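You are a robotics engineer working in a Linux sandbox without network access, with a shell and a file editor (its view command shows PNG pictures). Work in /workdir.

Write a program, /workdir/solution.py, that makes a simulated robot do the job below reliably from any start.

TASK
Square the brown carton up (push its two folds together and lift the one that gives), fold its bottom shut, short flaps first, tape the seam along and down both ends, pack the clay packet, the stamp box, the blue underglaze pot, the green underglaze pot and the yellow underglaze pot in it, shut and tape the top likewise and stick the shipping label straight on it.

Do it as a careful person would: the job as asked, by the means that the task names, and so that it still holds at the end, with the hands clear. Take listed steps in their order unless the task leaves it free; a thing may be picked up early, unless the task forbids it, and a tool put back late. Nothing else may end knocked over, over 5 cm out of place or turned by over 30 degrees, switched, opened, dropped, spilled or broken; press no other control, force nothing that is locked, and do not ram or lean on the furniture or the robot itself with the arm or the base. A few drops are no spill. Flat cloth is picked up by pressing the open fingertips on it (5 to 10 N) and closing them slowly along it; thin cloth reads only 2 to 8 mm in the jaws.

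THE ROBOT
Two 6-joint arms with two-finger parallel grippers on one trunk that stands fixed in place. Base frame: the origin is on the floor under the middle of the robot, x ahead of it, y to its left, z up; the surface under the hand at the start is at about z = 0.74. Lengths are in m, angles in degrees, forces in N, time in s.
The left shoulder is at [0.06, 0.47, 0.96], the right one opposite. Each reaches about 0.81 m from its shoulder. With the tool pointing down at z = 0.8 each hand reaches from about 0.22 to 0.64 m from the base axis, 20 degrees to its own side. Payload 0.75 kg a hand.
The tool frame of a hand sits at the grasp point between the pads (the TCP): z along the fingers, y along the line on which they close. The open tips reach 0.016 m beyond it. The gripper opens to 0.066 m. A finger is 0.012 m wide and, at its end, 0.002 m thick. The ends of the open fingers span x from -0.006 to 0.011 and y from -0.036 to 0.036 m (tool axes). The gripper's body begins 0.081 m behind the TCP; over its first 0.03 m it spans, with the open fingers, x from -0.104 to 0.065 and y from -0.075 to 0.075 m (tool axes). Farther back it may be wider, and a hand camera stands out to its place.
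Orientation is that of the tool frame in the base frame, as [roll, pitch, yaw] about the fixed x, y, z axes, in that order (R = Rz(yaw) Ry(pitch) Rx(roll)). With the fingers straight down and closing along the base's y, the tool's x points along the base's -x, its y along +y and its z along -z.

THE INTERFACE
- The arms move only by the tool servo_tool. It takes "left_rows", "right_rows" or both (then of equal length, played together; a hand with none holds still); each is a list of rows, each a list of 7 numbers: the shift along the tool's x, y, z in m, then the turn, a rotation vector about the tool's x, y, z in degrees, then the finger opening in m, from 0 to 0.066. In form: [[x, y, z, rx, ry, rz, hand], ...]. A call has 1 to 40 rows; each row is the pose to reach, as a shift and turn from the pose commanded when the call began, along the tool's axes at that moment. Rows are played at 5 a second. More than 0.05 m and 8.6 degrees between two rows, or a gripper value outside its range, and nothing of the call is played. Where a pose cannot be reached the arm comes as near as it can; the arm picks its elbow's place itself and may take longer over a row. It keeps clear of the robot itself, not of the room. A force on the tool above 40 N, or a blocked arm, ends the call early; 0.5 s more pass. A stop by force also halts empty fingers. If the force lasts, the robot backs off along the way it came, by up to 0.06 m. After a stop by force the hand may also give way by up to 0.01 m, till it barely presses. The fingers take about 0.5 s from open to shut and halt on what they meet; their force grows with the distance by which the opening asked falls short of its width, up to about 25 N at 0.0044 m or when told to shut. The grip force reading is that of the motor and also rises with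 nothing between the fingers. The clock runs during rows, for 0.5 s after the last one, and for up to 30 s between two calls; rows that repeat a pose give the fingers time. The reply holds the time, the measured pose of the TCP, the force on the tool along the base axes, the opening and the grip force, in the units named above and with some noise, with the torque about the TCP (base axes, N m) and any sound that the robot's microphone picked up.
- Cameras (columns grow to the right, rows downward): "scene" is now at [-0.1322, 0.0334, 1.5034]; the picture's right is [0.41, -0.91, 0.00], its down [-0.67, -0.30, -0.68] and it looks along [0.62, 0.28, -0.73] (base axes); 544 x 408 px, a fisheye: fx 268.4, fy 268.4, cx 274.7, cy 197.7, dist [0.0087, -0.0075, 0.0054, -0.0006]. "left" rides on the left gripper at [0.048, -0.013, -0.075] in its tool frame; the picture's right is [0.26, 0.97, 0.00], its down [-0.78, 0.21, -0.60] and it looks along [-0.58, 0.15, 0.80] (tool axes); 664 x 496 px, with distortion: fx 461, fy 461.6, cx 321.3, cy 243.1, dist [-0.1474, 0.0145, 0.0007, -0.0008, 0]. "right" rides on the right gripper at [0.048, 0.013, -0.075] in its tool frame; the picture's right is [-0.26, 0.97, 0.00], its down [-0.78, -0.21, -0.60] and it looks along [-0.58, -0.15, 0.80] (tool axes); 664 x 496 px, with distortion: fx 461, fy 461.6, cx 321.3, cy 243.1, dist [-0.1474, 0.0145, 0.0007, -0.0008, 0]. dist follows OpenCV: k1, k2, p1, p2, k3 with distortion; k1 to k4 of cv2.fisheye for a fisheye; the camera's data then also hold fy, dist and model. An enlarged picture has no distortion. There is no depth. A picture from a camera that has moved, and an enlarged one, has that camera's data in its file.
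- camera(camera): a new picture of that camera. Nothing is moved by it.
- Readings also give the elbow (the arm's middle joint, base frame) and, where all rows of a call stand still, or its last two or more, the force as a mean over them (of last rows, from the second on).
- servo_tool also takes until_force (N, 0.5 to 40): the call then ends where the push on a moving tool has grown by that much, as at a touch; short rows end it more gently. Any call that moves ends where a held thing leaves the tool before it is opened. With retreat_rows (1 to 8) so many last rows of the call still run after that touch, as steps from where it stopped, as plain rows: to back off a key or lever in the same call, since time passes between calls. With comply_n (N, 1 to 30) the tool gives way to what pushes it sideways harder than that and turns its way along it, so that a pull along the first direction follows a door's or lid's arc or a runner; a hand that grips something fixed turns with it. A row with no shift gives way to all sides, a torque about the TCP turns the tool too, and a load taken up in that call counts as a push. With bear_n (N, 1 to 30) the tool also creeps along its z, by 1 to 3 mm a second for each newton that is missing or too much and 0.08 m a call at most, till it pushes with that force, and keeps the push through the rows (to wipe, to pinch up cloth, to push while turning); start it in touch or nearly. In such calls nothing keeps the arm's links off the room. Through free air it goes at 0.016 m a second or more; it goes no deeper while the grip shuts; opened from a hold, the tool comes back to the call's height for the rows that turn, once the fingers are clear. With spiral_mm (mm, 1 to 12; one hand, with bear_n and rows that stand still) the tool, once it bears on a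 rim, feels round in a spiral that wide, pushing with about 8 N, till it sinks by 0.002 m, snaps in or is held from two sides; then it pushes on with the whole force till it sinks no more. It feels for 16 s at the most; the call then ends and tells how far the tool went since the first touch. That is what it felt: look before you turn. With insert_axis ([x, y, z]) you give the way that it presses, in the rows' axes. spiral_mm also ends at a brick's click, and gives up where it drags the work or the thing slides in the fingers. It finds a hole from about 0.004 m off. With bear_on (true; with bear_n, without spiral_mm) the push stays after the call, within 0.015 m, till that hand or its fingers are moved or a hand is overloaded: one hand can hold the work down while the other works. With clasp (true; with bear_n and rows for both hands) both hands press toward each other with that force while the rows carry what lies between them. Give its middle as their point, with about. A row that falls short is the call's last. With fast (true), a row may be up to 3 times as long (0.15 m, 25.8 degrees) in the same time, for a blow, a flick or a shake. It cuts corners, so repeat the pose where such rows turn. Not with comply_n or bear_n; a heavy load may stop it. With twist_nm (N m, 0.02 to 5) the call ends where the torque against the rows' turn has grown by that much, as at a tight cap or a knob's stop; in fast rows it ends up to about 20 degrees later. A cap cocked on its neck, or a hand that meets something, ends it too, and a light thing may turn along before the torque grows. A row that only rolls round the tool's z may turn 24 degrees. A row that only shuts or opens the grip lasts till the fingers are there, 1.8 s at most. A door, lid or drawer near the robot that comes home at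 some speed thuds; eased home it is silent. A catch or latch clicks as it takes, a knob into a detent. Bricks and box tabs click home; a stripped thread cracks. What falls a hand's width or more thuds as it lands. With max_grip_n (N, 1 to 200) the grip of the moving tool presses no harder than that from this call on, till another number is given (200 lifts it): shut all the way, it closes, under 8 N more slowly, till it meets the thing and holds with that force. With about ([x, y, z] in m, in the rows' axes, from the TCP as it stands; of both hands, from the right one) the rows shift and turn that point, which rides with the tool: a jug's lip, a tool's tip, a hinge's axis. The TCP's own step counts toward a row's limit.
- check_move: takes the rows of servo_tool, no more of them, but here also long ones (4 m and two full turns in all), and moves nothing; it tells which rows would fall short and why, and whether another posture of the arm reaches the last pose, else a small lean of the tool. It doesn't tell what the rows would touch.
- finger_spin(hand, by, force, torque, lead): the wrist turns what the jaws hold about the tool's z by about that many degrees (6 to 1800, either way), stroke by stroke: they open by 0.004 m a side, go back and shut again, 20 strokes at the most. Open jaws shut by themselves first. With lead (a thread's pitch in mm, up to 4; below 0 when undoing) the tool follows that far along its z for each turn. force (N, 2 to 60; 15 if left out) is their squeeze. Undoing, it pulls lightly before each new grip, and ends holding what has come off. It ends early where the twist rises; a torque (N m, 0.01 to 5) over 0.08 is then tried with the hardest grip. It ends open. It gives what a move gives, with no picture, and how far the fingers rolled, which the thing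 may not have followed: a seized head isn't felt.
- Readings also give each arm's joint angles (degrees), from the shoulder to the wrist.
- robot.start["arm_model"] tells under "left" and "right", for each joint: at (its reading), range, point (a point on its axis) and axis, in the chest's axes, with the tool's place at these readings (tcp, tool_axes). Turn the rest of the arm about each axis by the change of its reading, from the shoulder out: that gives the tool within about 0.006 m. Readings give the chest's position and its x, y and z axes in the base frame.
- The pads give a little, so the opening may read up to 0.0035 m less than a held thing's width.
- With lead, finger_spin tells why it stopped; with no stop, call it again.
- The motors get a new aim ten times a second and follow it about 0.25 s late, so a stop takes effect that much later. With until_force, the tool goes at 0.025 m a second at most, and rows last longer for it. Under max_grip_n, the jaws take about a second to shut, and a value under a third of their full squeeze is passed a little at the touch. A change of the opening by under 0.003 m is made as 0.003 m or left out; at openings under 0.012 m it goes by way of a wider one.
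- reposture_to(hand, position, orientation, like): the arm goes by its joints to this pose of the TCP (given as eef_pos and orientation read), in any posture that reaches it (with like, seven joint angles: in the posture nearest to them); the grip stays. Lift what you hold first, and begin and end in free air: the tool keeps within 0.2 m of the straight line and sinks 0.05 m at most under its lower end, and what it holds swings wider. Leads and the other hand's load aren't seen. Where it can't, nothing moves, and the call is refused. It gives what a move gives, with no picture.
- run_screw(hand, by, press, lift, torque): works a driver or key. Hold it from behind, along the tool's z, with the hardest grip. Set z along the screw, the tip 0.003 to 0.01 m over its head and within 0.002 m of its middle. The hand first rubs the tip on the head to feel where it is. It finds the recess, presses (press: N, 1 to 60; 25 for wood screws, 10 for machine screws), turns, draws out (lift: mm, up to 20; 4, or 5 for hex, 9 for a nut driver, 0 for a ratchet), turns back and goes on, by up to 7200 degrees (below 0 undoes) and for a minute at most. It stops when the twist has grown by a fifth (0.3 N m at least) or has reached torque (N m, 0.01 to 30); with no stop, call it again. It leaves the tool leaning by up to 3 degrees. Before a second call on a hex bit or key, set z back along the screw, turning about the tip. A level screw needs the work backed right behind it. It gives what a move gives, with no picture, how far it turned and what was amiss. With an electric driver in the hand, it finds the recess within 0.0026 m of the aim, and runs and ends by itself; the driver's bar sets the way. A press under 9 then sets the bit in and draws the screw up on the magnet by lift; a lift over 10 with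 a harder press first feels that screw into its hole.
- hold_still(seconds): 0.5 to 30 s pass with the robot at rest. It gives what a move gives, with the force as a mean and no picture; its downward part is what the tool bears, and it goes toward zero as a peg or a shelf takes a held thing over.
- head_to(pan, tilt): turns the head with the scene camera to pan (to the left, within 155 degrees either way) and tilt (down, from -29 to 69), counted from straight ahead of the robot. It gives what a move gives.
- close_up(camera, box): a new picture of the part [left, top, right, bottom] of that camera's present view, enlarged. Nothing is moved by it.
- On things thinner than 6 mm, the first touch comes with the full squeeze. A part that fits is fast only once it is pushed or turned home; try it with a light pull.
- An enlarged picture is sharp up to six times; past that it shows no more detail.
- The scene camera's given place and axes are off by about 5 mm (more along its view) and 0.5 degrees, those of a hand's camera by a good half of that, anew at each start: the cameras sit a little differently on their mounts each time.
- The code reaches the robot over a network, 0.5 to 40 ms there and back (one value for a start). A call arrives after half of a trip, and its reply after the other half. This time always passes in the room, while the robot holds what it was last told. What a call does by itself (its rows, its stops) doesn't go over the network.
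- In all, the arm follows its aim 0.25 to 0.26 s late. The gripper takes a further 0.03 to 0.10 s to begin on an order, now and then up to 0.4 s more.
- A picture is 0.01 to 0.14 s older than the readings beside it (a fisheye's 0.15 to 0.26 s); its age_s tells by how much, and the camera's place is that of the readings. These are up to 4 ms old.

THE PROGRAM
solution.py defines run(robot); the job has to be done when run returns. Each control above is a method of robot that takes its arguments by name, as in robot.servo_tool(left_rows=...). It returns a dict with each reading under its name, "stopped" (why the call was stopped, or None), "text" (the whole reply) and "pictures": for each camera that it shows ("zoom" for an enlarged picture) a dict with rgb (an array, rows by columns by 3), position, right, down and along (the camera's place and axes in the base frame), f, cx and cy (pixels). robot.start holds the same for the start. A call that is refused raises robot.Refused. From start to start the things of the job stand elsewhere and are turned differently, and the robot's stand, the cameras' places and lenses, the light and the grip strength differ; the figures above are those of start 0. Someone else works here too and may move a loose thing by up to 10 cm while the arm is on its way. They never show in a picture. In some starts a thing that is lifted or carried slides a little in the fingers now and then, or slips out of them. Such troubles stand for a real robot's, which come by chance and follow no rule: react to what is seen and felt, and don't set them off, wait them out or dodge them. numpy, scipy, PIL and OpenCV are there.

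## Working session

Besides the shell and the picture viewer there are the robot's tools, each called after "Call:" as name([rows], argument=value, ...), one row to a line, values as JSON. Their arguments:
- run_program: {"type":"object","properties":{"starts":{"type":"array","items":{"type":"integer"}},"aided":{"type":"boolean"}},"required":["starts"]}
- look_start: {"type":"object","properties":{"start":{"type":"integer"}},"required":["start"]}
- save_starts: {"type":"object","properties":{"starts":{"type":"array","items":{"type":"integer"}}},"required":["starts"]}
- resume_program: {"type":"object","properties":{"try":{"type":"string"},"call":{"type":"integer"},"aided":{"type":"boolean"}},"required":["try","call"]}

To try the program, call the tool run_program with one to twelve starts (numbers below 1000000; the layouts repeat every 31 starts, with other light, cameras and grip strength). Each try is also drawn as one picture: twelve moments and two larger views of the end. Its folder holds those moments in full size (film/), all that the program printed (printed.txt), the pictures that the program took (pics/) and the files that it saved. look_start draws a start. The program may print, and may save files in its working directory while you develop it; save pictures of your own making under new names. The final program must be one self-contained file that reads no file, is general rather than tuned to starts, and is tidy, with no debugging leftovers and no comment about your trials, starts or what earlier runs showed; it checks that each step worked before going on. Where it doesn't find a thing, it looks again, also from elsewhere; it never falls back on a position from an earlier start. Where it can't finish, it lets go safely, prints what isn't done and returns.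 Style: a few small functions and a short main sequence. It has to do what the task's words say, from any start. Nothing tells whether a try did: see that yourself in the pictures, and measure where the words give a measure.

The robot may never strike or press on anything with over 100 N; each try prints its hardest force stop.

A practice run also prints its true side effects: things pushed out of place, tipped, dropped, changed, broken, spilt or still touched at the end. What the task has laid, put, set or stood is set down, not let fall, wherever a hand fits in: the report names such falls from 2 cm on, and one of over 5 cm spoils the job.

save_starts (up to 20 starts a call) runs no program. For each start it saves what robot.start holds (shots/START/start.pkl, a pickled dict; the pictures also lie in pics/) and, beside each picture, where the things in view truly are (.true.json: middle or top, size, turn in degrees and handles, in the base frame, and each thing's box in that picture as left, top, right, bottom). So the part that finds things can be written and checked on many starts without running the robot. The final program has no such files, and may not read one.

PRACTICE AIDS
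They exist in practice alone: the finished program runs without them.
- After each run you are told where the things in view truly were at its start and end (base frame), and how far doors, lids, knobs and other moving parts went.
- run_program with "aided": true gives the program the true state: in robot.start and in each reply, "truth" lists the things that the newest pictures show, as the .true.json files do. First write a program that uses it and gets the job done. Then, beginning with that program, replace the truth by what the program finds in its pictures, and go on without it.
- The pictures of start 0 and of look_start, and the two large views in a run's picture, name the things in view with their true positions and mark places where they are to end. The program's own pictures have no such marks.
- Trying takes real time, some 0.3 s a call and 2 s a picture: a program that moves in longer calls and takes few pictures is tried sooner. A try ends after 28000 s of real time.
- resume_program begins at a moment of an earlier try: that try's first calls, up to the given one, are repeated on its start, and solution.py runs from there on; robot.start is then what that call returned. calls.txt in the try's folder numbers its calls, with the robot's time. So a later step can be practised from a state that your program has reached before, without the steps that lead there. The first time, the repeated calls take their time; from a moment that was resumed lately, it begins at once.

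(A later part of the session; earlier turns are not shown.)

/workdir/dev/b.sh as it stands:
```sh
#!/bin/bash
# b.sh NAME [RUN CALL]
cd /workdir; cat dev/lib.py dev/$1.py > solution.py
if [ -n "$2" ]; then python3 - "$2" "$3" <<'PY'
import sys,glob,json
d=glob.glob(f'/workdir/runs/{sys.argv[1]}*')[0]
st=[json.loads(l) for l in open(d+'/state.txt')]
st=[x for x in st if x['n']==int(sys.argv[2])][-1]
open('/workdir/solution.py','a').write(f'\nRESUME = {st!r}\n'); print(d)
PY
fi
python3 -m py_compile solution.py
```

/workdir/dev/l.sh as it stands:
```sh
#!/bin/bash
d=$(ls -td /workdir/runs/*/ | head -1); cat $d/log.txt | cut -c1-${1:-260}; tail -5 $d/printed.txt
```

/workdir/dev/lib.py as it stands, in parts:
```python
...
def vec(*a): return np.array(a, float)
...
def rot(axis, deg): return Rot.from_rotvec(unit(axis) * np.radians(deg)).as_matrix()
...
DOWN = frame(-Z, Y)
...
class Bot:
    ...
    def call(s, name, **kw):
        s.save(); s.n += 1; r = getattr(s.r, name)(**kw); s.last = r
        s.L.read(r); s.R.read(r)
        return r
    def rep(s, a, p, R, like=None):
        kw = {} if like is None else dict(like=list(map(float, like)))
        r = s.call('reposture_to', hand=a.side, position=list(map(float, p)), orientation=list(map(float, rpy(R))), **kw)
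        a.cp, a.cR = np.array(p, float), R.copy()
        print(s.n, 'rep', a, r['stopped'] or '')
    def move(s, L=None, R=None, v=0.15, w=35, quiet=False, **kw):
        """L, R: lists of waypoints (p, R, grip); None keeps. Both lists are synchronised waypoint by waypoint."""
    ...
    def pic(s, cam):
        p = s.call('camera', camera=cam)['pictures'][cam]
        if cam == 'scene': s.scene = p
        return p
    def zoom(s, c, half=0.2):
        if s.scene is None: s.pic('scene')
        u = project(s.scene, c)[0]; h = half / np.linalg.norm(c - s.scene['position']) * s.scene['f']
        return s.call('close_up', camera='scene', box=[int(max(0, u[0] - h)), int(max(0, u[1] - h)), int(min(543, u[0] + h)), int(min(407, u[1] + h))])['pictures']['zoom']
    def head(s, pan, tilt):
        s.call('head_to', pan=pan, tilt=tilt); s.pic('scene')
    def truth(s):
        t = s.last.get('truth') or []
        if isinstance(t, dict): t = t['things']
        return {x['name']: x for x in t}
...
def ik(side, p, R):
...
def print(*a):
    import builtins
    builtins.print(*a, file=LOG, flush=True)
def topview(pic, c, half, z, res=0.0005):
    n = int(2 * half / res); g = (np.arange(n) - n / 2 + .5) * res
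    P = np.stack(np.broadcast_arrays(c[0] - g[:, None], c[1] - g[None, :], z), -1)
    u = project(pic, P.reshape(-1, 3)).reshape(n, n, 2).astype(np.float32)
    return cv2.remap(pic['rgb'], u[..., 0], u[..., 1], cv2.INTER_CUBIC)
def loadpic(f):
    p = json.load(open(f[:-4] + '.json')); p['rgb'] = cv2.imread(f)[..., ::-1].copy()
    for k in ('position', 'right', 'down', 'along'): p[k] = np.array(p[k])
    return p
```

Call:
run_program(starts=[22], aided=true)

```text
start 22: the program ran to its end; ended at 8 s after 12 calls; force stops 0; side effects: none; picture: runs/011_start22/film.png
truly, at the start (base frame, m): brown carton middle [0.429, -0.042, 0.742], turned -90.0 degrees; clay packet middle [0.393, 0.279, 0.759], turned 7.0 degrees; brown carton inside top [0.38, -0.042, 0.818], turned -90.0 degrees; stamp box middle [0.492, 0.137, 0.756], turned -51.0 degrees; blue underglaze pot middle [0.34, 0.128, 0.763], turned -78.0 degrees; green underglaze pot middle [0.501, 0.263, 0.763], turned 10.0 degrees; yellow underglaze pot middle [0.318, 0.215, 0.763], turned 116.0 degrees; shipping label middle [0.613, 0.182, 0.815], turned -79.0 degrees; brown carton left bottom flap middle [0.339, -0.007, 0.748], turned to 0.0 degrees (shut 90.0, open 0.0); brown carton front bottom flap middle [0.335, -0.042, 0.742], turned to 0.0 degrees (shut 90.0, open 0.0); label feeder middle [0.639, 0.186, 0.777], turned -79.0 degrees; brown carton left wall middle [0.429, -0.007, 0.748], turned to 2.0 degrees (shut 90.0, open 0.0); brown carton back bottom flap middle [0.335, -0.192, 0.751], turned to 0.0 degrees (shut 90.0, open 0.0); brown carton left top flap middle [0.519, -0.007, 0.748], turned to 0.0 degrees (shut 90.0, open 0.0); brown carton back wall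 middle [0.429, -0.192, 0.751], turned to 178.0 degrees (shut 90.0, open 0.0); middle mould piece middle [0.5, 0.579, 0.779], turned -85.0 degrees
truly, at the end (base frame, m): brown carton middle [0.429, -0.042, 0.742], turned -90.0 degrees; clay packet middle [0.393, 0.279, 0.759], turned 7.0 degrees; brown carton inside top [0.38, -0.042, 0.818], turned -90.0 degrees; stamp box middle [0.492, 0.137, 0.756], turned -51.0 degrees; blue underglaze pot middle [0.34, 0.128, 0.763], turned -78.0 degrees; green underglaze pot middle [0.501, 0.263, 0.763], turned 10.0 degrees; yellow underglaze pot middle [0.318, 0.215, 0.763], turned 116.0 degrees; shipping label middle [0.613, 0.182, 0.815], turned -79.0 degrees; red tape gun middle [0.458, -0.475, 0.769], turned -7.0 degrees; leaflet middle [0.702, -0.161, 0.873], turned -88.0 degrees; brown carton back top flap middle [0.523, -0.193, 0.751], turned to 0.0 degrees (shut 90.0, open 0.0); brown carton back wall middle [0.429, -0.192, 0.751], turned to 178.0 degrees (shut 90.0, open 0.0); middle mould piece middle [0.5, 0.579, 0.779], turned -85.0 degrees; middle mould piece middle [0.435, 0.664, 0.779], turned -98.0 degrees; brown carton back bottom flap middle [0.335, -0.192, 0.751], turned to 0.0 degrees (shut 90.0, open 0.0); pressure block middle [0.545, 0.665, 0.775], turned -86.0 degrees
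truly, parts that move: brown carton left bottom flap turns from 90 (shut) to 0 (open) degrees: 0 at the start, 0 to 0 on the way, 0 at the end; brown carton front bottom flap turns from 90 (shut) to 0 (open) degrees: 0 at the start, 0 to 0 on the way, 0 at the end; brown carton left wall turns from 90 (shut) to 0 (open) degrees: 2 at the start, 2 to 2 on the way, 2 at the end; brown carton back bottom flap turns from 90 (shut) to 0 (open) degrees: 0 at the start, 0 to 0 on the way, 0 at the end; brown carton left top flap turns from 90 (shut) to 0 (open) degrees: 0 at the start, 0 to 0 on the way, 0 at the end; brown carton back wall turns from 90 (shut) to 0 (open) degrees: 178 at the start, 178 to 178 on the way, 178 at the end; brown carton back top flap turns from 90 (shut) to 0 (open) degrees: 0 at the start, 0 to 0 on the way, 0 at the end; brown carton right top flap turns from 90 (shut) to 0 (open) degrees: -0 at the start, -0 to -0 on the way, -0 at the end
```

```bash
cd /workdir; dev/m.py - 3 560; dev/l.sh
```

```text
/workdir/runs/011_start22 6
3 rep L p302,469,1047 e2,-1,-3 r0,1,0 f3,-1,2 w65.9 q0,-22,114,0,88,0 | 
4 rep R p281,-468,1077 e1,2,-3 r0,1,0 f4,2,3 w65.9 q0,-26,112,0,95,0 | 
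{'name': 'red tape gun', 'centre': [0.458, -0.475, 0.769], 'size': [0.307, 0.125, 0.058], 'yaw': -7.0, 'tilt': 0, 'foot_top_z': [0.74, 0.798], 'handles': [[0.363, -0.481, 0.769]]}
9 rep R p495,-423,992 e-5,-3,-8 r0,1,0 f-5,0,-2 w65.9 q6,17,80,0,84,6 | 
{'name': 'red tape gun', 'centre': [0.458, -0.475, 0.769], 'size': [0.307, 0.125, 0.058], 'yaw': -7.0, 'tilt': 0, 'foot_top_z': [0.74, 0.798], 'handles': [[0.363, -0.481, 0.769]]}
11 rep R p606,-418,910 e-4,2,-10 r0,1,0 f-9,-1,-1 w65.9 q6,45,49,0,87,5 | 
{'name': 'red tape gun', 'centre': [0.458, -0.475, 0.769], 'size': [0.307, 0.125, 0.058], 'yaw': -7.0, 'tilt': 0, 'foot_top_z': [0.74, 0.798], 'handles': [[0.363, -0.481, 0.769]]}
```

View /workdir/tmp/m.png

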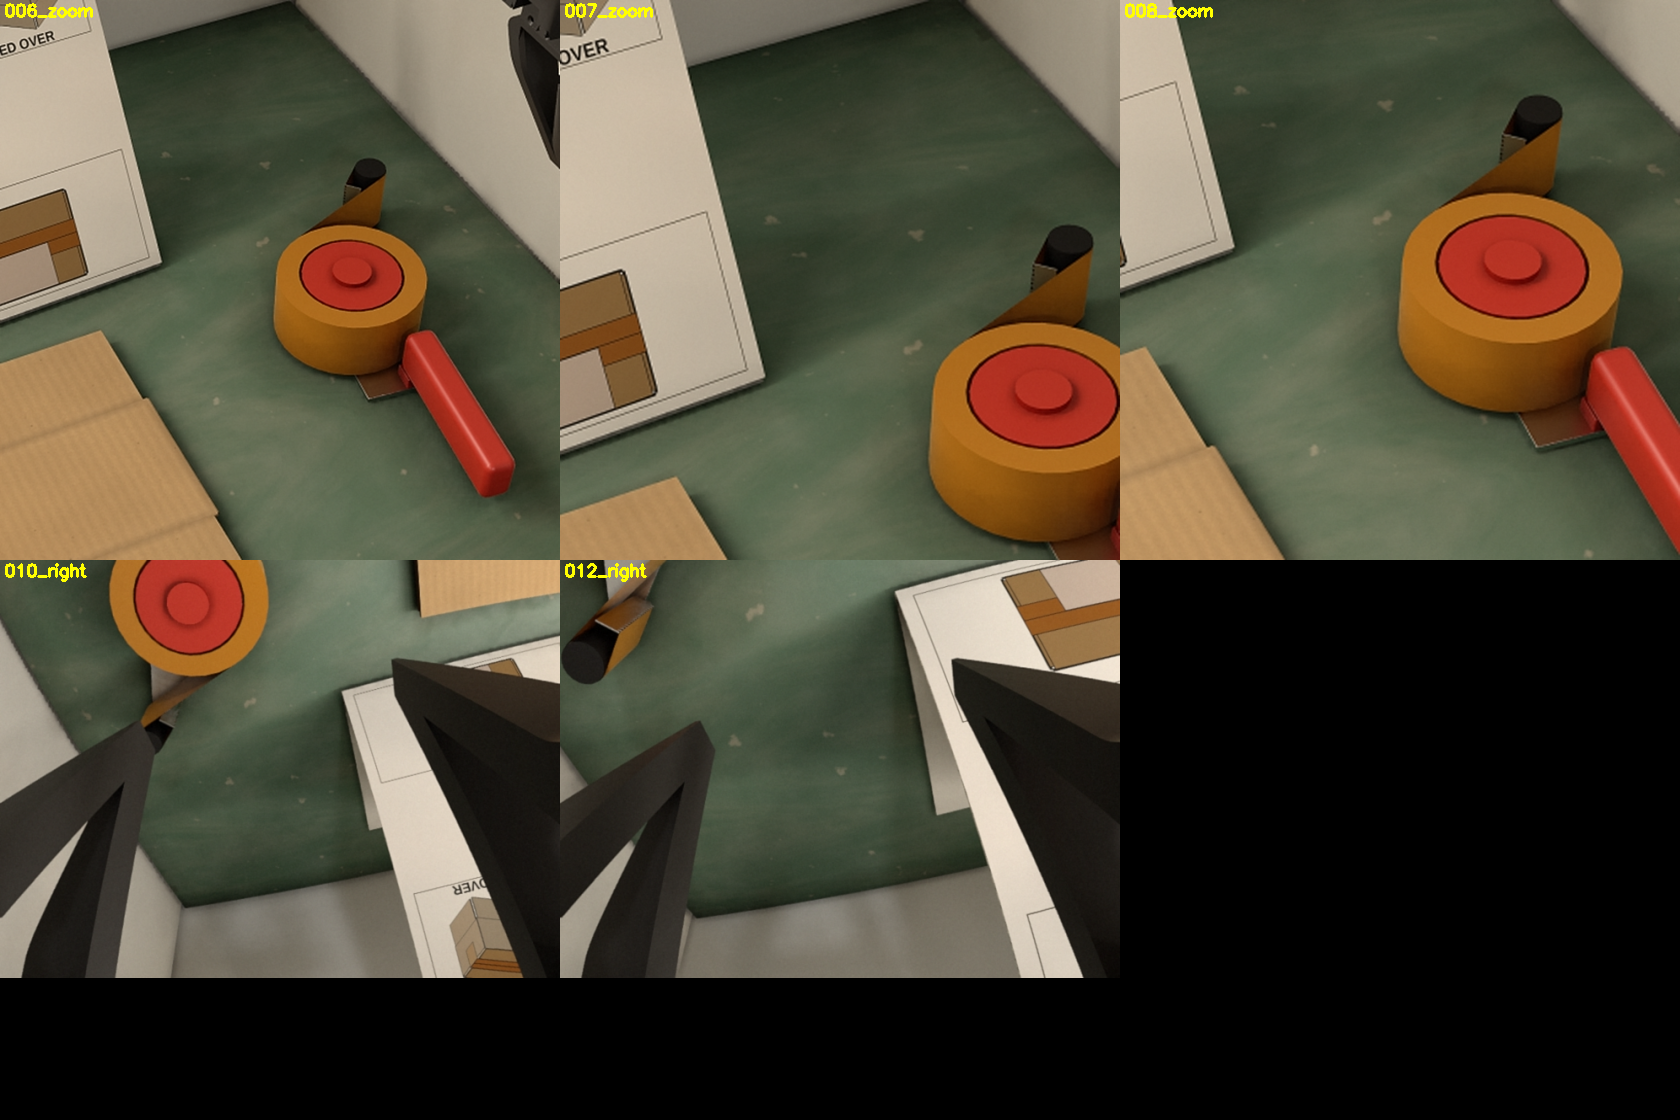

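```bash
cd /workdir; python3 - <<'EOF'
import sys; sys.path.insert(0,'/workdir/dev')
from lib import *
import builtins; print=builtins.print
p=loadpic('runs/011_start22/pics/006_zoom.png')
a=topview(p,vec(.458,-.475),.17,0.793,0.0004)
for k in range(-15,16,5):
    i=int(425+k*25); cv2.line(a,(i,0),(i,850),(255,255,255),1); cv2.line(a,(0,i),(850,i),(255,255,255),1)
p2=loadpic('runs/011_start22/pics/007_zoom.png')
c=topview(p2,vec(.59,-.51),.0425,0.793,0.0001)
for k in range(-4,5):
    i=int(425+k*100); cv2.line(c,(i,0),(i,850),(255,255,255),1); cv2.line(c,(0,i),(850,i),(255,255,255),1)
cv2.imwrite('tmp/a.png',np.hstack([a[:849,:849],c[:849,:849]])[...,::-1])
EOF
```

```text
(no output)
```

View /workdir/tmp/a.png

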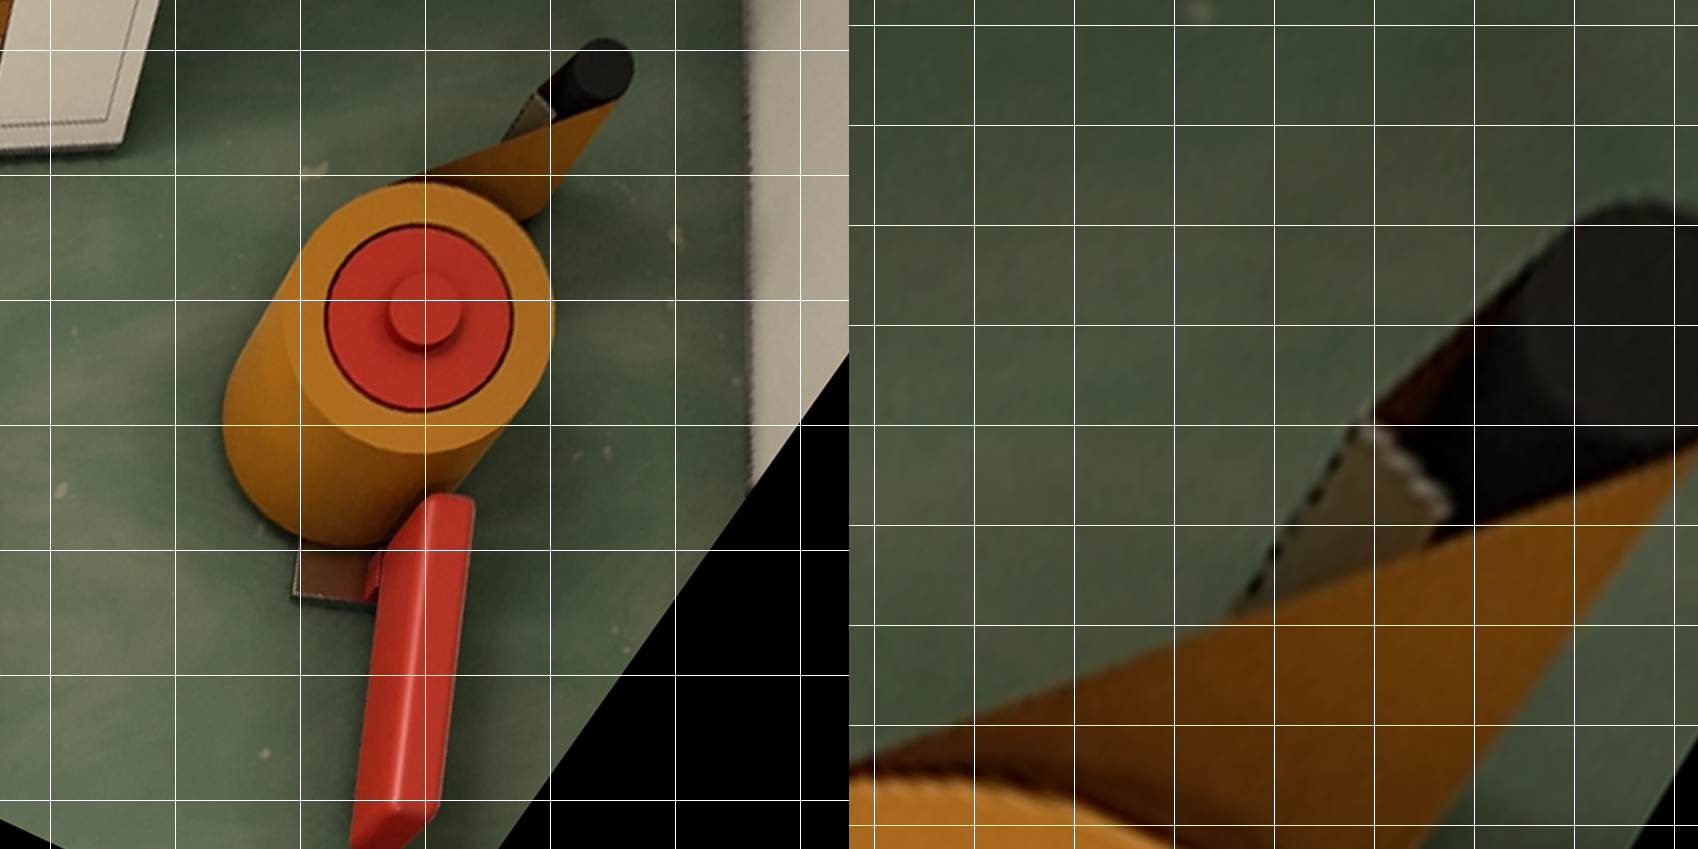

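```bash
cd /workdir
cat >> dev/lib.py <<'EOF'
ROLLER = vec(.235, -.033, 0)
def gunpose(r, t, n, al, Tg):
    """tool pose that puts the roller's centre at r; Tg = (tcp, tool axes) in the gun's frame"""
    c, s = np.cos(np.radians(al)), np.sin(np.radians(al))
    gx = -(c * t + s * n); gy = -s * t + c * n; G = np.column_stack([gx, gy, np.cross(gx, gy)])
    return r + G @ (Tg[0] - ROLLER), G @ Tg[1]
EOF
cat > dev/e5.py <<'EOF'
def run(robot):
    b=Bot(robot); b.head(-15,48)
    b.rep(b.L,vec(.3,.47,1.05),DOWN)
    H=vec(.363,-.481,.769); G=rot(Z,-7); Tg=(vec(.035,0,-.005),DOWN)
    p=H+G@Tg[0]; R=G@DOWN
    b.rep(b.R,p+Z*.2,R); b.move(R=(p+Z*.06,R,.066)); b.pic('right')
    b.move(R=(p+Z*.004,),v=.08); b.move(R=[(None,None,0)]*4); print(b.R.ff); b.pic('right')
    b.move(R=(p+Z*.05,),v=.05); b.call('hold_still',seconds=1); print(b.R); b.pic('right'); b.zoom(p+X*.08,.2); print(b.truth().get('red tape gun'))
    b.move(R=(p+Z*.25+Y*.1,)); 
    r=vec(.53,-.17,.752+.012)
    P,RR=gunpose(r+Z*.1,-X,Z,60,Tg); print(P,ik('right',P,RR))
    b.move(R=(P,RR)); b.pic('right'); b.zoom(r+Z*.2,.25); print(b.truth().get('red tape gun'))
    for z in (.03,.015,.005,-.005,-.015): b.move(R=gunpose(r+Z*z,-X,Z,60,Tg),v=.04)
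    b.zoom(r+Z*.03,.09)
    for x in (.02,.05,.09,.13): b.move(R=gunpose(r-X*x-Z*.015,-X,Z,60,Tg),v=.04)
    b.zoom(r+Z*.03-X*.06,.15); b.pic('right')
EOF
dev/b.sh e5
```

```text
(no output)
```

Call:
run_program(starts=[22], aided=true)

```text
start 22: the program ran to its end; ended at 30 s after 29 calls; force stops 0; side effects: tape gun is still touched; picture: runs/012_start22/film.png
truly, at the start (base frame, m): brown carton middle [0.429, -0.042, 0.742], turned -90.0 degrees; clay packet middle [0.393, 0.279, 0.759], turned 7.0 degrees; brown carton inside top [0.38, -0.042, 0.818], turned -90.0 degrees; stamp box middle [0.492, 0.137, 0.756], turned -51.0 degrees; blue underglaze pot middle [0.34, 0.128, 0.763], turned -78.0 degrees; green underglaze pot middle [0.501, 0.263, 0.763], turned 10.0 degrees; yellow underglaze pot middle [0.318, 0.215, 0.763], turned 116.0 degrees; shipping label middle [0.613, 0.182, 0.815], turned -79.0 degrees; brown carton left bottom flap middle [0.339, -0.007, 0.748], turned to 0.0 degrees (shut 90.0, open 0.0); brown carton front bottom flap middle [0.335, -0.042, 0.742], turned to 0.0 degrees (shut 90.0, open 0.0); label feeder middle [0.639, 0.186, 0.777], turned -79.0 degrees; brown carton left wall middle [0.429, -0.007, 0.748], turned to 2.0 degrees (shut 90.0, open 0.0); brown carton back bottom flap middle [0.335, -0.192, 0.751], turned to 0.0 degrees (shut 90.0, open 0.0); brown carton left top flap middle [0.519, -0.007, 0.748], turned to 0.0 degrees (shut 90.0, open 0.0); brown carton back wall middle [0.429, -0.192, 0.751], turned to 178.0 degrees (shut 90.0, open 0.0); middle mould piece middle [0.5, 0.579, 0.779], turned -85.0 degrees
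truly, at the end (base frame, m): brown carton middle [0.429, -0.042, 0.742], turned -90.0 degrees; clay packet middle [0.393, 0.279, 0.759], turned 7.0 degrees; brown carton inside top [0.38, -0.042, 0.818], turned -90.0 degrees; stamp box middle [0.492, 0.137, 0.756], turned -51.0 degrees; blue underglaze pot middle [0.34, 0.128, 0.763], turned -78.0 degrees; green underglaze pot middle [0.501, 0.263, 0.763], turned 10.0 degrees; yellow underglaze pot middle [0.318, 0.215, 0.763], turned 116.0 degrees; shipping label middle [0.613, 0.182, 0.815], turned -79.0 degrees; red tape gun middle [0.373, -0.125, 0.884], turned 66.0 degrees; brown carton back bottom flap middle [0.335, -0.192, 0.751], turned to 0.0 degrees (shut 90.0, open 0.0); brown carton back wall middle [0.429, -0.192, 0.751], turned to 178.0 degrees (shut 90.0, open 0.0); brown carton front bottom flap middle [0.335, -0.042, 0.742], turned to 0.0 degrees (shut 90.0, open 0.0); brown carton left bottom flap middle [0.339, -0.007, 0.748], turned to 0.0 degrees (shut 90.0, open 0.0); brown carton back top flap middle [0.523, -0.193, 0.751], turned to 0.0 degrees (shut 90.0, open 0.0); brown carton left wall middle [0.429, -0.007, 0.748], turned to 2.0 degrees (shut 90.0, open 0.0); brown carton front top flap middle [0.523, -0.043, 0.742], turned to 0.0 degrees (shut 90.0, open 0.0)
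truly, parts that move: brown carton left bottom flap turns from 90 (shut) to 0 (open) degrees: 0 at the start, 0 to 0 on the way, 0 at the end; brown carton front bottom flap turns from 90 (shut) to 0 (open) degrees: 0 at the start, 0 to 0 on the way, 0 at the end; brown carton left wall turns from 90 (shut) to 0 (open) degrees: 2 at the start, 2 to 2 on the way, 2 at the end; brown carton back bottom flap turns from 90 (shut) to 0 (open) degrees: 0 at the start, 0 to 0 on the way, 0 at the end; brown carton left top flap turns from 90 (shut) to 0 (open) degrees: 0 at the start, 0 to 0.2 on the way, 0.2 at the end; brown carton back wall turns from 90 (shut) to 0 (open) degrees: 178 at the start, 178 to 178 on the way, 178 at the end; brown carton back top flap turns from 90 (shut) to 0 (open) degrees: 0 at the start, 0 to 0 on the way, 0 at the end; brown carton front top flap turns from 90 (shut) to 0 (open) degrees: 0 at the start, 0 to 0 on the way, 0 at the end
```

```bash
cd /workdir; dev/m.py - 3 520; dev/l.sh
```

```text
/workdir/runs/012_start22 9
3 rep L p302,469,1047 e2,-1,-3 r0,1,0 f3,-1,2 w65.9 q0,-22,114,0,88,0 | 
4 rep R p397,-484,956 e-1,1,-8 r0,2,0 f5,0,0 w65.9 q-2,0,110,0,72,5 | 
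5 R p395,-485,824 e-2,1,0 r0,1,0 f1,1,2 w65.9 q-2,13,122,0,45,5 |
7 R p396,-485,767 e-2,0,-1 r0,1,0 f1,1,2 w65.9 q-2,22,123,0,35,5 |
8 R p395,-485,766 e-3,0,-2 r0,0,0 f1,-1,5 w21.9 q-3,22,124,0,34,4 |
30.9
10 R p386,-485,800 e-12,1,-14 r0,3,0 f0,0,-7 w21.9 q-2,17,123,0,43,4 |
R p386,-485,800 e-12,1,-14 r0,3,0 f0,0,-8 w21.7 q-2,17,123,0,43,4 |
{'name': 'red tape gun', 'centre': [0.449, -0.476, 0.793], 'size': [0.307, 0.125, 0.058], 'yaw': -7.0, 'tilt': 9, 'foot_top_z': [0.739, 0.848], 'handles': [[0.355, -0.482, 0.808]]}
14 R p394,-388,995 e-4,-3,-19 r-1,3,0 f0,0,-7 w21.7 q14,0,102,0,81,21 |
[ 0.4586 -0.165   1.0537] [array([ 14.7988,  20.7409, 102.7628,  98.2969,  77.7026,  25.6009]), array([  14.7988,   20.7409,  102.7628,  -81.7031,  -77.7026, -154.3991])]
15 R p456,-166,1040 e-2,-1,-14 r-2,1,0 f-1,0,-2 w21.7 q15,21,103,96,77,26 |
{'name': 'red tape gun', 'centre': [0.502, -0.125, 1.01], 'size': [0.307, 0.125, 0.058], 'yaw': 66.0, 'tilt': 132, 'foot_top_z': [0.874, 1.146], 'handles': [[0.456, -0.195, 1.054]]}
18 R p458,-167,971 e-1,-2,-13 r-2,1,0 f1,0,-2 w21.7 q15,30,106,99,78,15 |
19 R p457,-167,957 e-1,-2,-12 r-2,2,0 f-1,0,-2 w21.7 q15,32,106,100,79,13 |
20 R p457,-167,946 e-2,-2,-13 r-2,2,0 f0,0,-3 w21.7 q15,33,106,100,79,12 |
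21 R p456,-167,936 e-2,-2,-13 r-2,2,0 f0,0,-2 w21.7 q15,35,106,100,80,10 |
22 R p456,-167,925 e-2,-2,-13 r-2,2,0 f0,-1,-2 w21.7 q15,36,106,101,80,9 |
24 R p437,-167,915 e-1,-2,-24 r-2,3,0 f5,0,-8 w21.7 q15,36,110,102,80,6 |
25 R p407,-167,916 e-1,-2,-23 r-2,3,0 f4,2,-9 w21.7 q17,32,117,104,80,2 |
26 R p368,-167,919 e-1,-2,-20 r-2,3,0 f4,1,-9 w21.7 q18,28,126,106,80,-3 |
27 R p328,-167,922 e-1,-2,-17 r-2,2,0 f5,1,-8 w21.7 q21,24,134,109,81,-8 |
```

View /workdir/tmp/m.png

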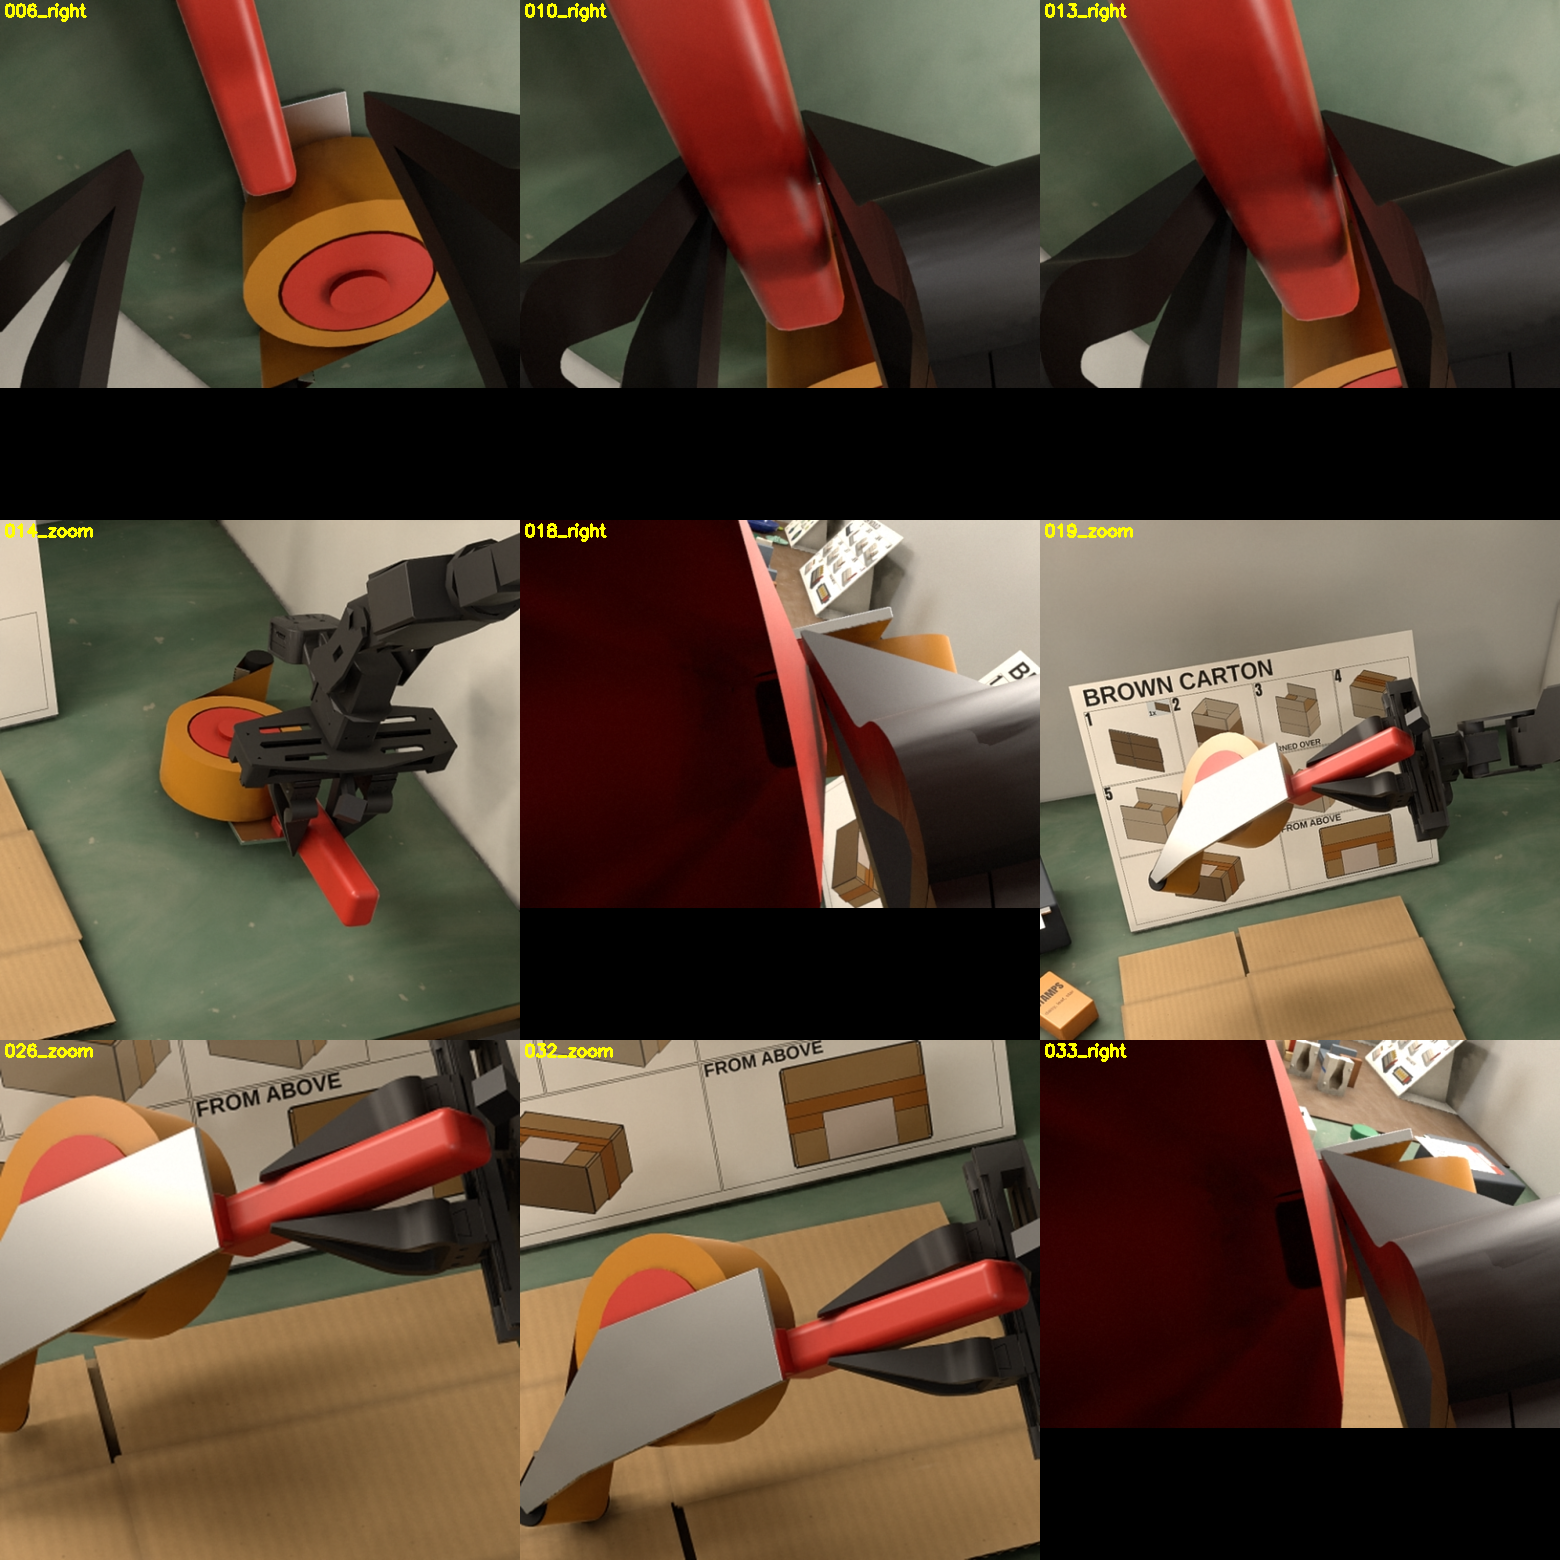

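```bash
cd /workdir
cat > dev/e5.py <<'EOF'
def run(robot):
    b=Bot(robot); b.head(-15,48)
    b.rep(b.L,vec(.3,.47,1.05),DOWN)
    H=vec(.363,-.481,.769); G=rot(Z,-7); Tg=(vec(.04,0,-.004),rot(Y,-38)@DOWN)
    p=H+G@Tg[0]; R=G@Tg[1]
    b.rep(b.R,p+Z*.25,G@DOWN); b.move(R=(p+Z*.06,R,.066)); b.pic('right')
    b.move(R=(p+Z*.004,),v=.08); b.move(R=[(None,None,0)]*4); print(b.R.ff); b.pic('right')
    b.move(R=(p+Z*.08,),v=.05); b.zoom(p+X*.08,.2); print(b.truth().get('red tape gun'))
    b.move(R=(p+Z*.2+Y*.1,)); 
    r=vec(.53,-.17,.752+.012)
    P,RR=gunpose(r+Z*.1,-X,Z,60,Tg); print(P,ik('right',P,RR))
    b.move(R=(P,RR)); b.zoom(r+Z*.2,.25); print(b.truth().get('red tape gun'))
    for z in (.03,.015,.005,-.005,-.015): b.move(R=gunpose(r+Z*z,-X,Z,60,Tg),v=.04)
    b.zoom(r+Z*.03,.09)
    for x in (.02,.05,.09,.13): b.move(R=gunpose(r-X*x-Z*.015,-X,Z,60,Tg),v=.04)
    b.zoom(r+Z*.03-X*.06,.15); print(b.truth().get('red tape gun'))
EOF
dev/b.sh e5
```

```text
(no output)
```

Call:
run_program(starts=[22], aided=true)

```text
start 22: the program ran to its end; ended at 30 s after 25 calls; force stops 0; side effects: tape gun is still touched; picture: runs/013_start22/film.png
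truly, at the start (base frame, m): brown carton middle [0.429, -0.042, 0.742], turned -90.0 degrees; clay packet middle [0.393, 0.279, 0.759], turned 7.0 degrees; brown carton inside top [0.38, -0.042, 0.818], turned -90.0 degrees; stamp box middle [0.492, 0.137, 0.756], turned -51.0 degrees; blue underglaze pot middle [0.34, 0.128, 0.763], turned -78.0 degrees; green underglaze pot middle [0.501, 0.263, 0.763], turned 10.0 degrees; yellow underglaze pot middle [0.318, 0.215, 0.763], turned 116.0 degrees; shipping label middle [0.613, 0.182, 0.815], turned -79.0 degrees; brown carton left bottom flap middle [0.339, -0.007, 0.748], turned to 0.0 degrees (shut 90.0, open 0.0); brown carton front bottom flap middle [0.335, -0.042, 0.742], turned to 0.0 degrees (shut 90.0, open 0.0); label feeder middle [0.639, 0.186, 0.777], turned -79.0 degrees; brown carton left wall middle [0.429, -0.007, 0.748], turned to 2.0 degrees (shut 90.0, open 0.0); brown carton back bottom flap middle [0.335, -0.192, 0.751], turned to 0.0 degrees (shut 90.0, open 0.0); brown carton left top flap middle [0.519, -0.007, 0.748], turned to 0.0 degrees (shut 90.0, open 0.0); brown carton back wall middle [0.429, -0.192, 0.751], turned to 178.0 degrees (shut 90.0, open 0.0); middle mould piece middle [0.5, 0.579, 0.779], turned -85.0 degrees
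truly, at the end (base frame, m): brown carton middle [0.429, -0.042, 0.742], turned -90.0 degrees; clay packet middle [0.393, 0.279, 0.759], turned 7.0 degrees; brown carton inside top [0.38, -0.042, 0.818], turned -90.0 degrees; stamp box middle [0.492, 0.137, 0.756], turned -51.0 degrees; blue underglaze pot middle [0.34, 0.128, 0.763], turned -78.0 degrees; green underglaze pot middle [0.501, 0.263, 0.763], turned 10.0 degrees; yellow underglaze pot middle [0.318, 0.215, 0.763], turned 116.0 degrees; shipping label middle [0.613, 0.182, 0.815], turned -79.0 degrees; red tape gun middle [0.378, -0.11, 0.882], turned 66.0 degrees; brown carton back bottom flap middle [0.335, -0.192, 0.751], turned to 0.0 degrees (shut 90.0, open 0.0); brown carton back wall middle [0.429, -0.192, 0.751], turned to 178.0 degrees (shut 90.0, open 0.0); brown carton front bottom flap middle [0.335, -0.042, 0.742], turned to 0.0 degrees (shut 90.0, open 0.0); brown carton left bottom flap middle [0.339, -0.007, 0.748], turned to 0.0 degrees (shut 90.0, open 0.0); brown carton back top flap middle [0.523, -0.192, 0.751], turned to 0.3 degrees (shut 90.0, open 0.0); brown carton left wall middle [0.429, -0.007, 0.748], turned to 2.0 degrees (shut 90.0, open 0.0); brown carton front top flap middle [0.523, -0.043, 0.742], turned to 0.0 degrees (shut 90.0, open 0.0)
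truly, parts that move: brown carton left bottom flap turns from 90 (shut) to 0 (open) degrees: 0 at the start, 0 to 0 on the way, 0 at the end; brown carton front bottom flap turns from 90 (shut) to 0 (open) degrees: 0 at the start, 0 to 0 on the way, 0 at the end; brown carton left wall turns from 90 (shut) to 0 (open) degrees: 2 at the start, 2 to 2 on the way, 2 at the end; brown carton back bottom flap turns from 90 (shut) to 0 (open) degrees: 0 at the start, 0 to 0 on the way, 0 at the end; brown carton left top flap turns from 90 (shut) to 0 (open) degrees: 0 at the start, 0 to 0.5 on the way, 0.4 at the end; brown carton back wall turns from 90 (shut) to 0 (open) degrees: 178 at the start, 178 to 178 on the way, 178 at the end; brown carton back top flap turns from 90 (shut) to 0 (open) degrees: 0 at the start, 0 to 0.3 on the way, 0.3 at the end; brown carton front top flap turns from 90 (shut) to 0 (open) degrees: 0 at the start, 0 to 0 on the way, 0 at the end
```

```bash
cd /workdir; dev/m.py - 3 500; dev/l.sh
```

```text
/workdir/runs/013_start22 6
3 rep L p302,469,1047 e2,-1,-3 r0,1,0 f3,-1,2 w65.9 q0,-22,114,0,88,0 | 
4 rep R p403,-484,1007 e1,2,-8 r0,2,0 f5,0,1 w65.9 q-2,-1,101,0,81,5 | 
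5 R p401,-489,848 e-2,-3,23 r1,5,0 f1,1,1 w65.9 q-1,0,145,-51,4,56 |
7 R p398,-485,793 e-5,0,24 r1,5,0 f1,-1,2 w65.9 q-1,12,147,-164,12,169 |
8 R p397,-485,792 e-6,0,23 r1,5,0 f-1,0,5 w22.0 q0,12,147,-163,12,169 |
30.7
10 R p390,-485,822 e-13,1,-23 r1,7,1 f1,0,-4 w21.9 q-1,4,146,-114,3,119 |
{'name': 'red tape gun', 'centre': [0.452, -0.474, 0.792], 'size': [0.307, 0.125, 0.058], 'yaw': -7.0, 'tilt': 9, 'foot_top_z': [0.739, 0.846], 'handles': [[0.358, -0.481, 0.806]]}
12 R p403,-392,938 e1,-6,-27 r-1,8,0 f1,0,-8 w21.7 q21,-10,132,-27,35,47 |
[ 0.4611 -0.166   1.0494] [array([ 23.3537,   5.1048, 103.8699,  62.6754,  42.6068,  60.5171]), array([  23.3537,    5.1048,  103.8699, -117.3246,  -42.6068, -119.4829])]
13 R p471,-174,1019 e10,-8,-30 r-2,6,0 f-6,-3,-5 w21.7 q21,10,102,61,47,64 |
{'name': 'red tape gun', 'centre': [0.519, -0.13, 0.972], 'size': [0.307, 0.125, 0.058], 'yaw': 48.0, 'tilt': 113, 'foot_top_z': [0.809, 1.135], 'handles': [[0.468, -0.169, 1.041]]}
15 R p470,-172,958 e9,-6,-22 r-1,6,0 f0,0,-2 w21.7 q22,15,108,73,42,48 |
16 R p471,-171,953 e10,-5,-12 r1,5,-1 f1,-2,4 w21.7 q22,16,109,77,41,44 |
17 R p471,-170,944 e10,-4,-10 r1,5,-1 f1,0,5 w21.9 q22,16,110,79,41,41 |
18 R p470,-171,932 e9,-5,-12 r1,5,-1 f0,0,3 w21.9 q22,18,111,81,40,38 |
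19 R p468,-171,922 e7,-5,-13 r1,5,-1 f1,0,4 w21.9 q22,19,111,83,40,36 |
21 R p448,-170,912 e7,-4,-22 r0,7,-1 f5,1,-2 w21.7 q23,17,116,86,39,34 |
22 R p417,-170,914 e6,-4,-20 r0,7,-1 f6,2,-3 w21.7 q25,13,122,89,37,31 |
23 R p376,-171,916 e5,-5,-18 r-1,7,0 f5,2,-5 w21.7 q28,7,129,93,35,28 |
24 R p336,-172,919 e5,-6,-15 r-1,7,0 f5,2,-6 w21.7 q32,2,137,99,32,25 |
{'name': 'red tape gun', 'centre': [0.378, -0.11, 0.882], 'size': [0.307, 0.125, 0.058], 'yaw': 66.0, 'tilt': 131, 'foot_top_z': [0.741, 1.024], 'handles': [[0.333, -0.175, 0.935]]}
```

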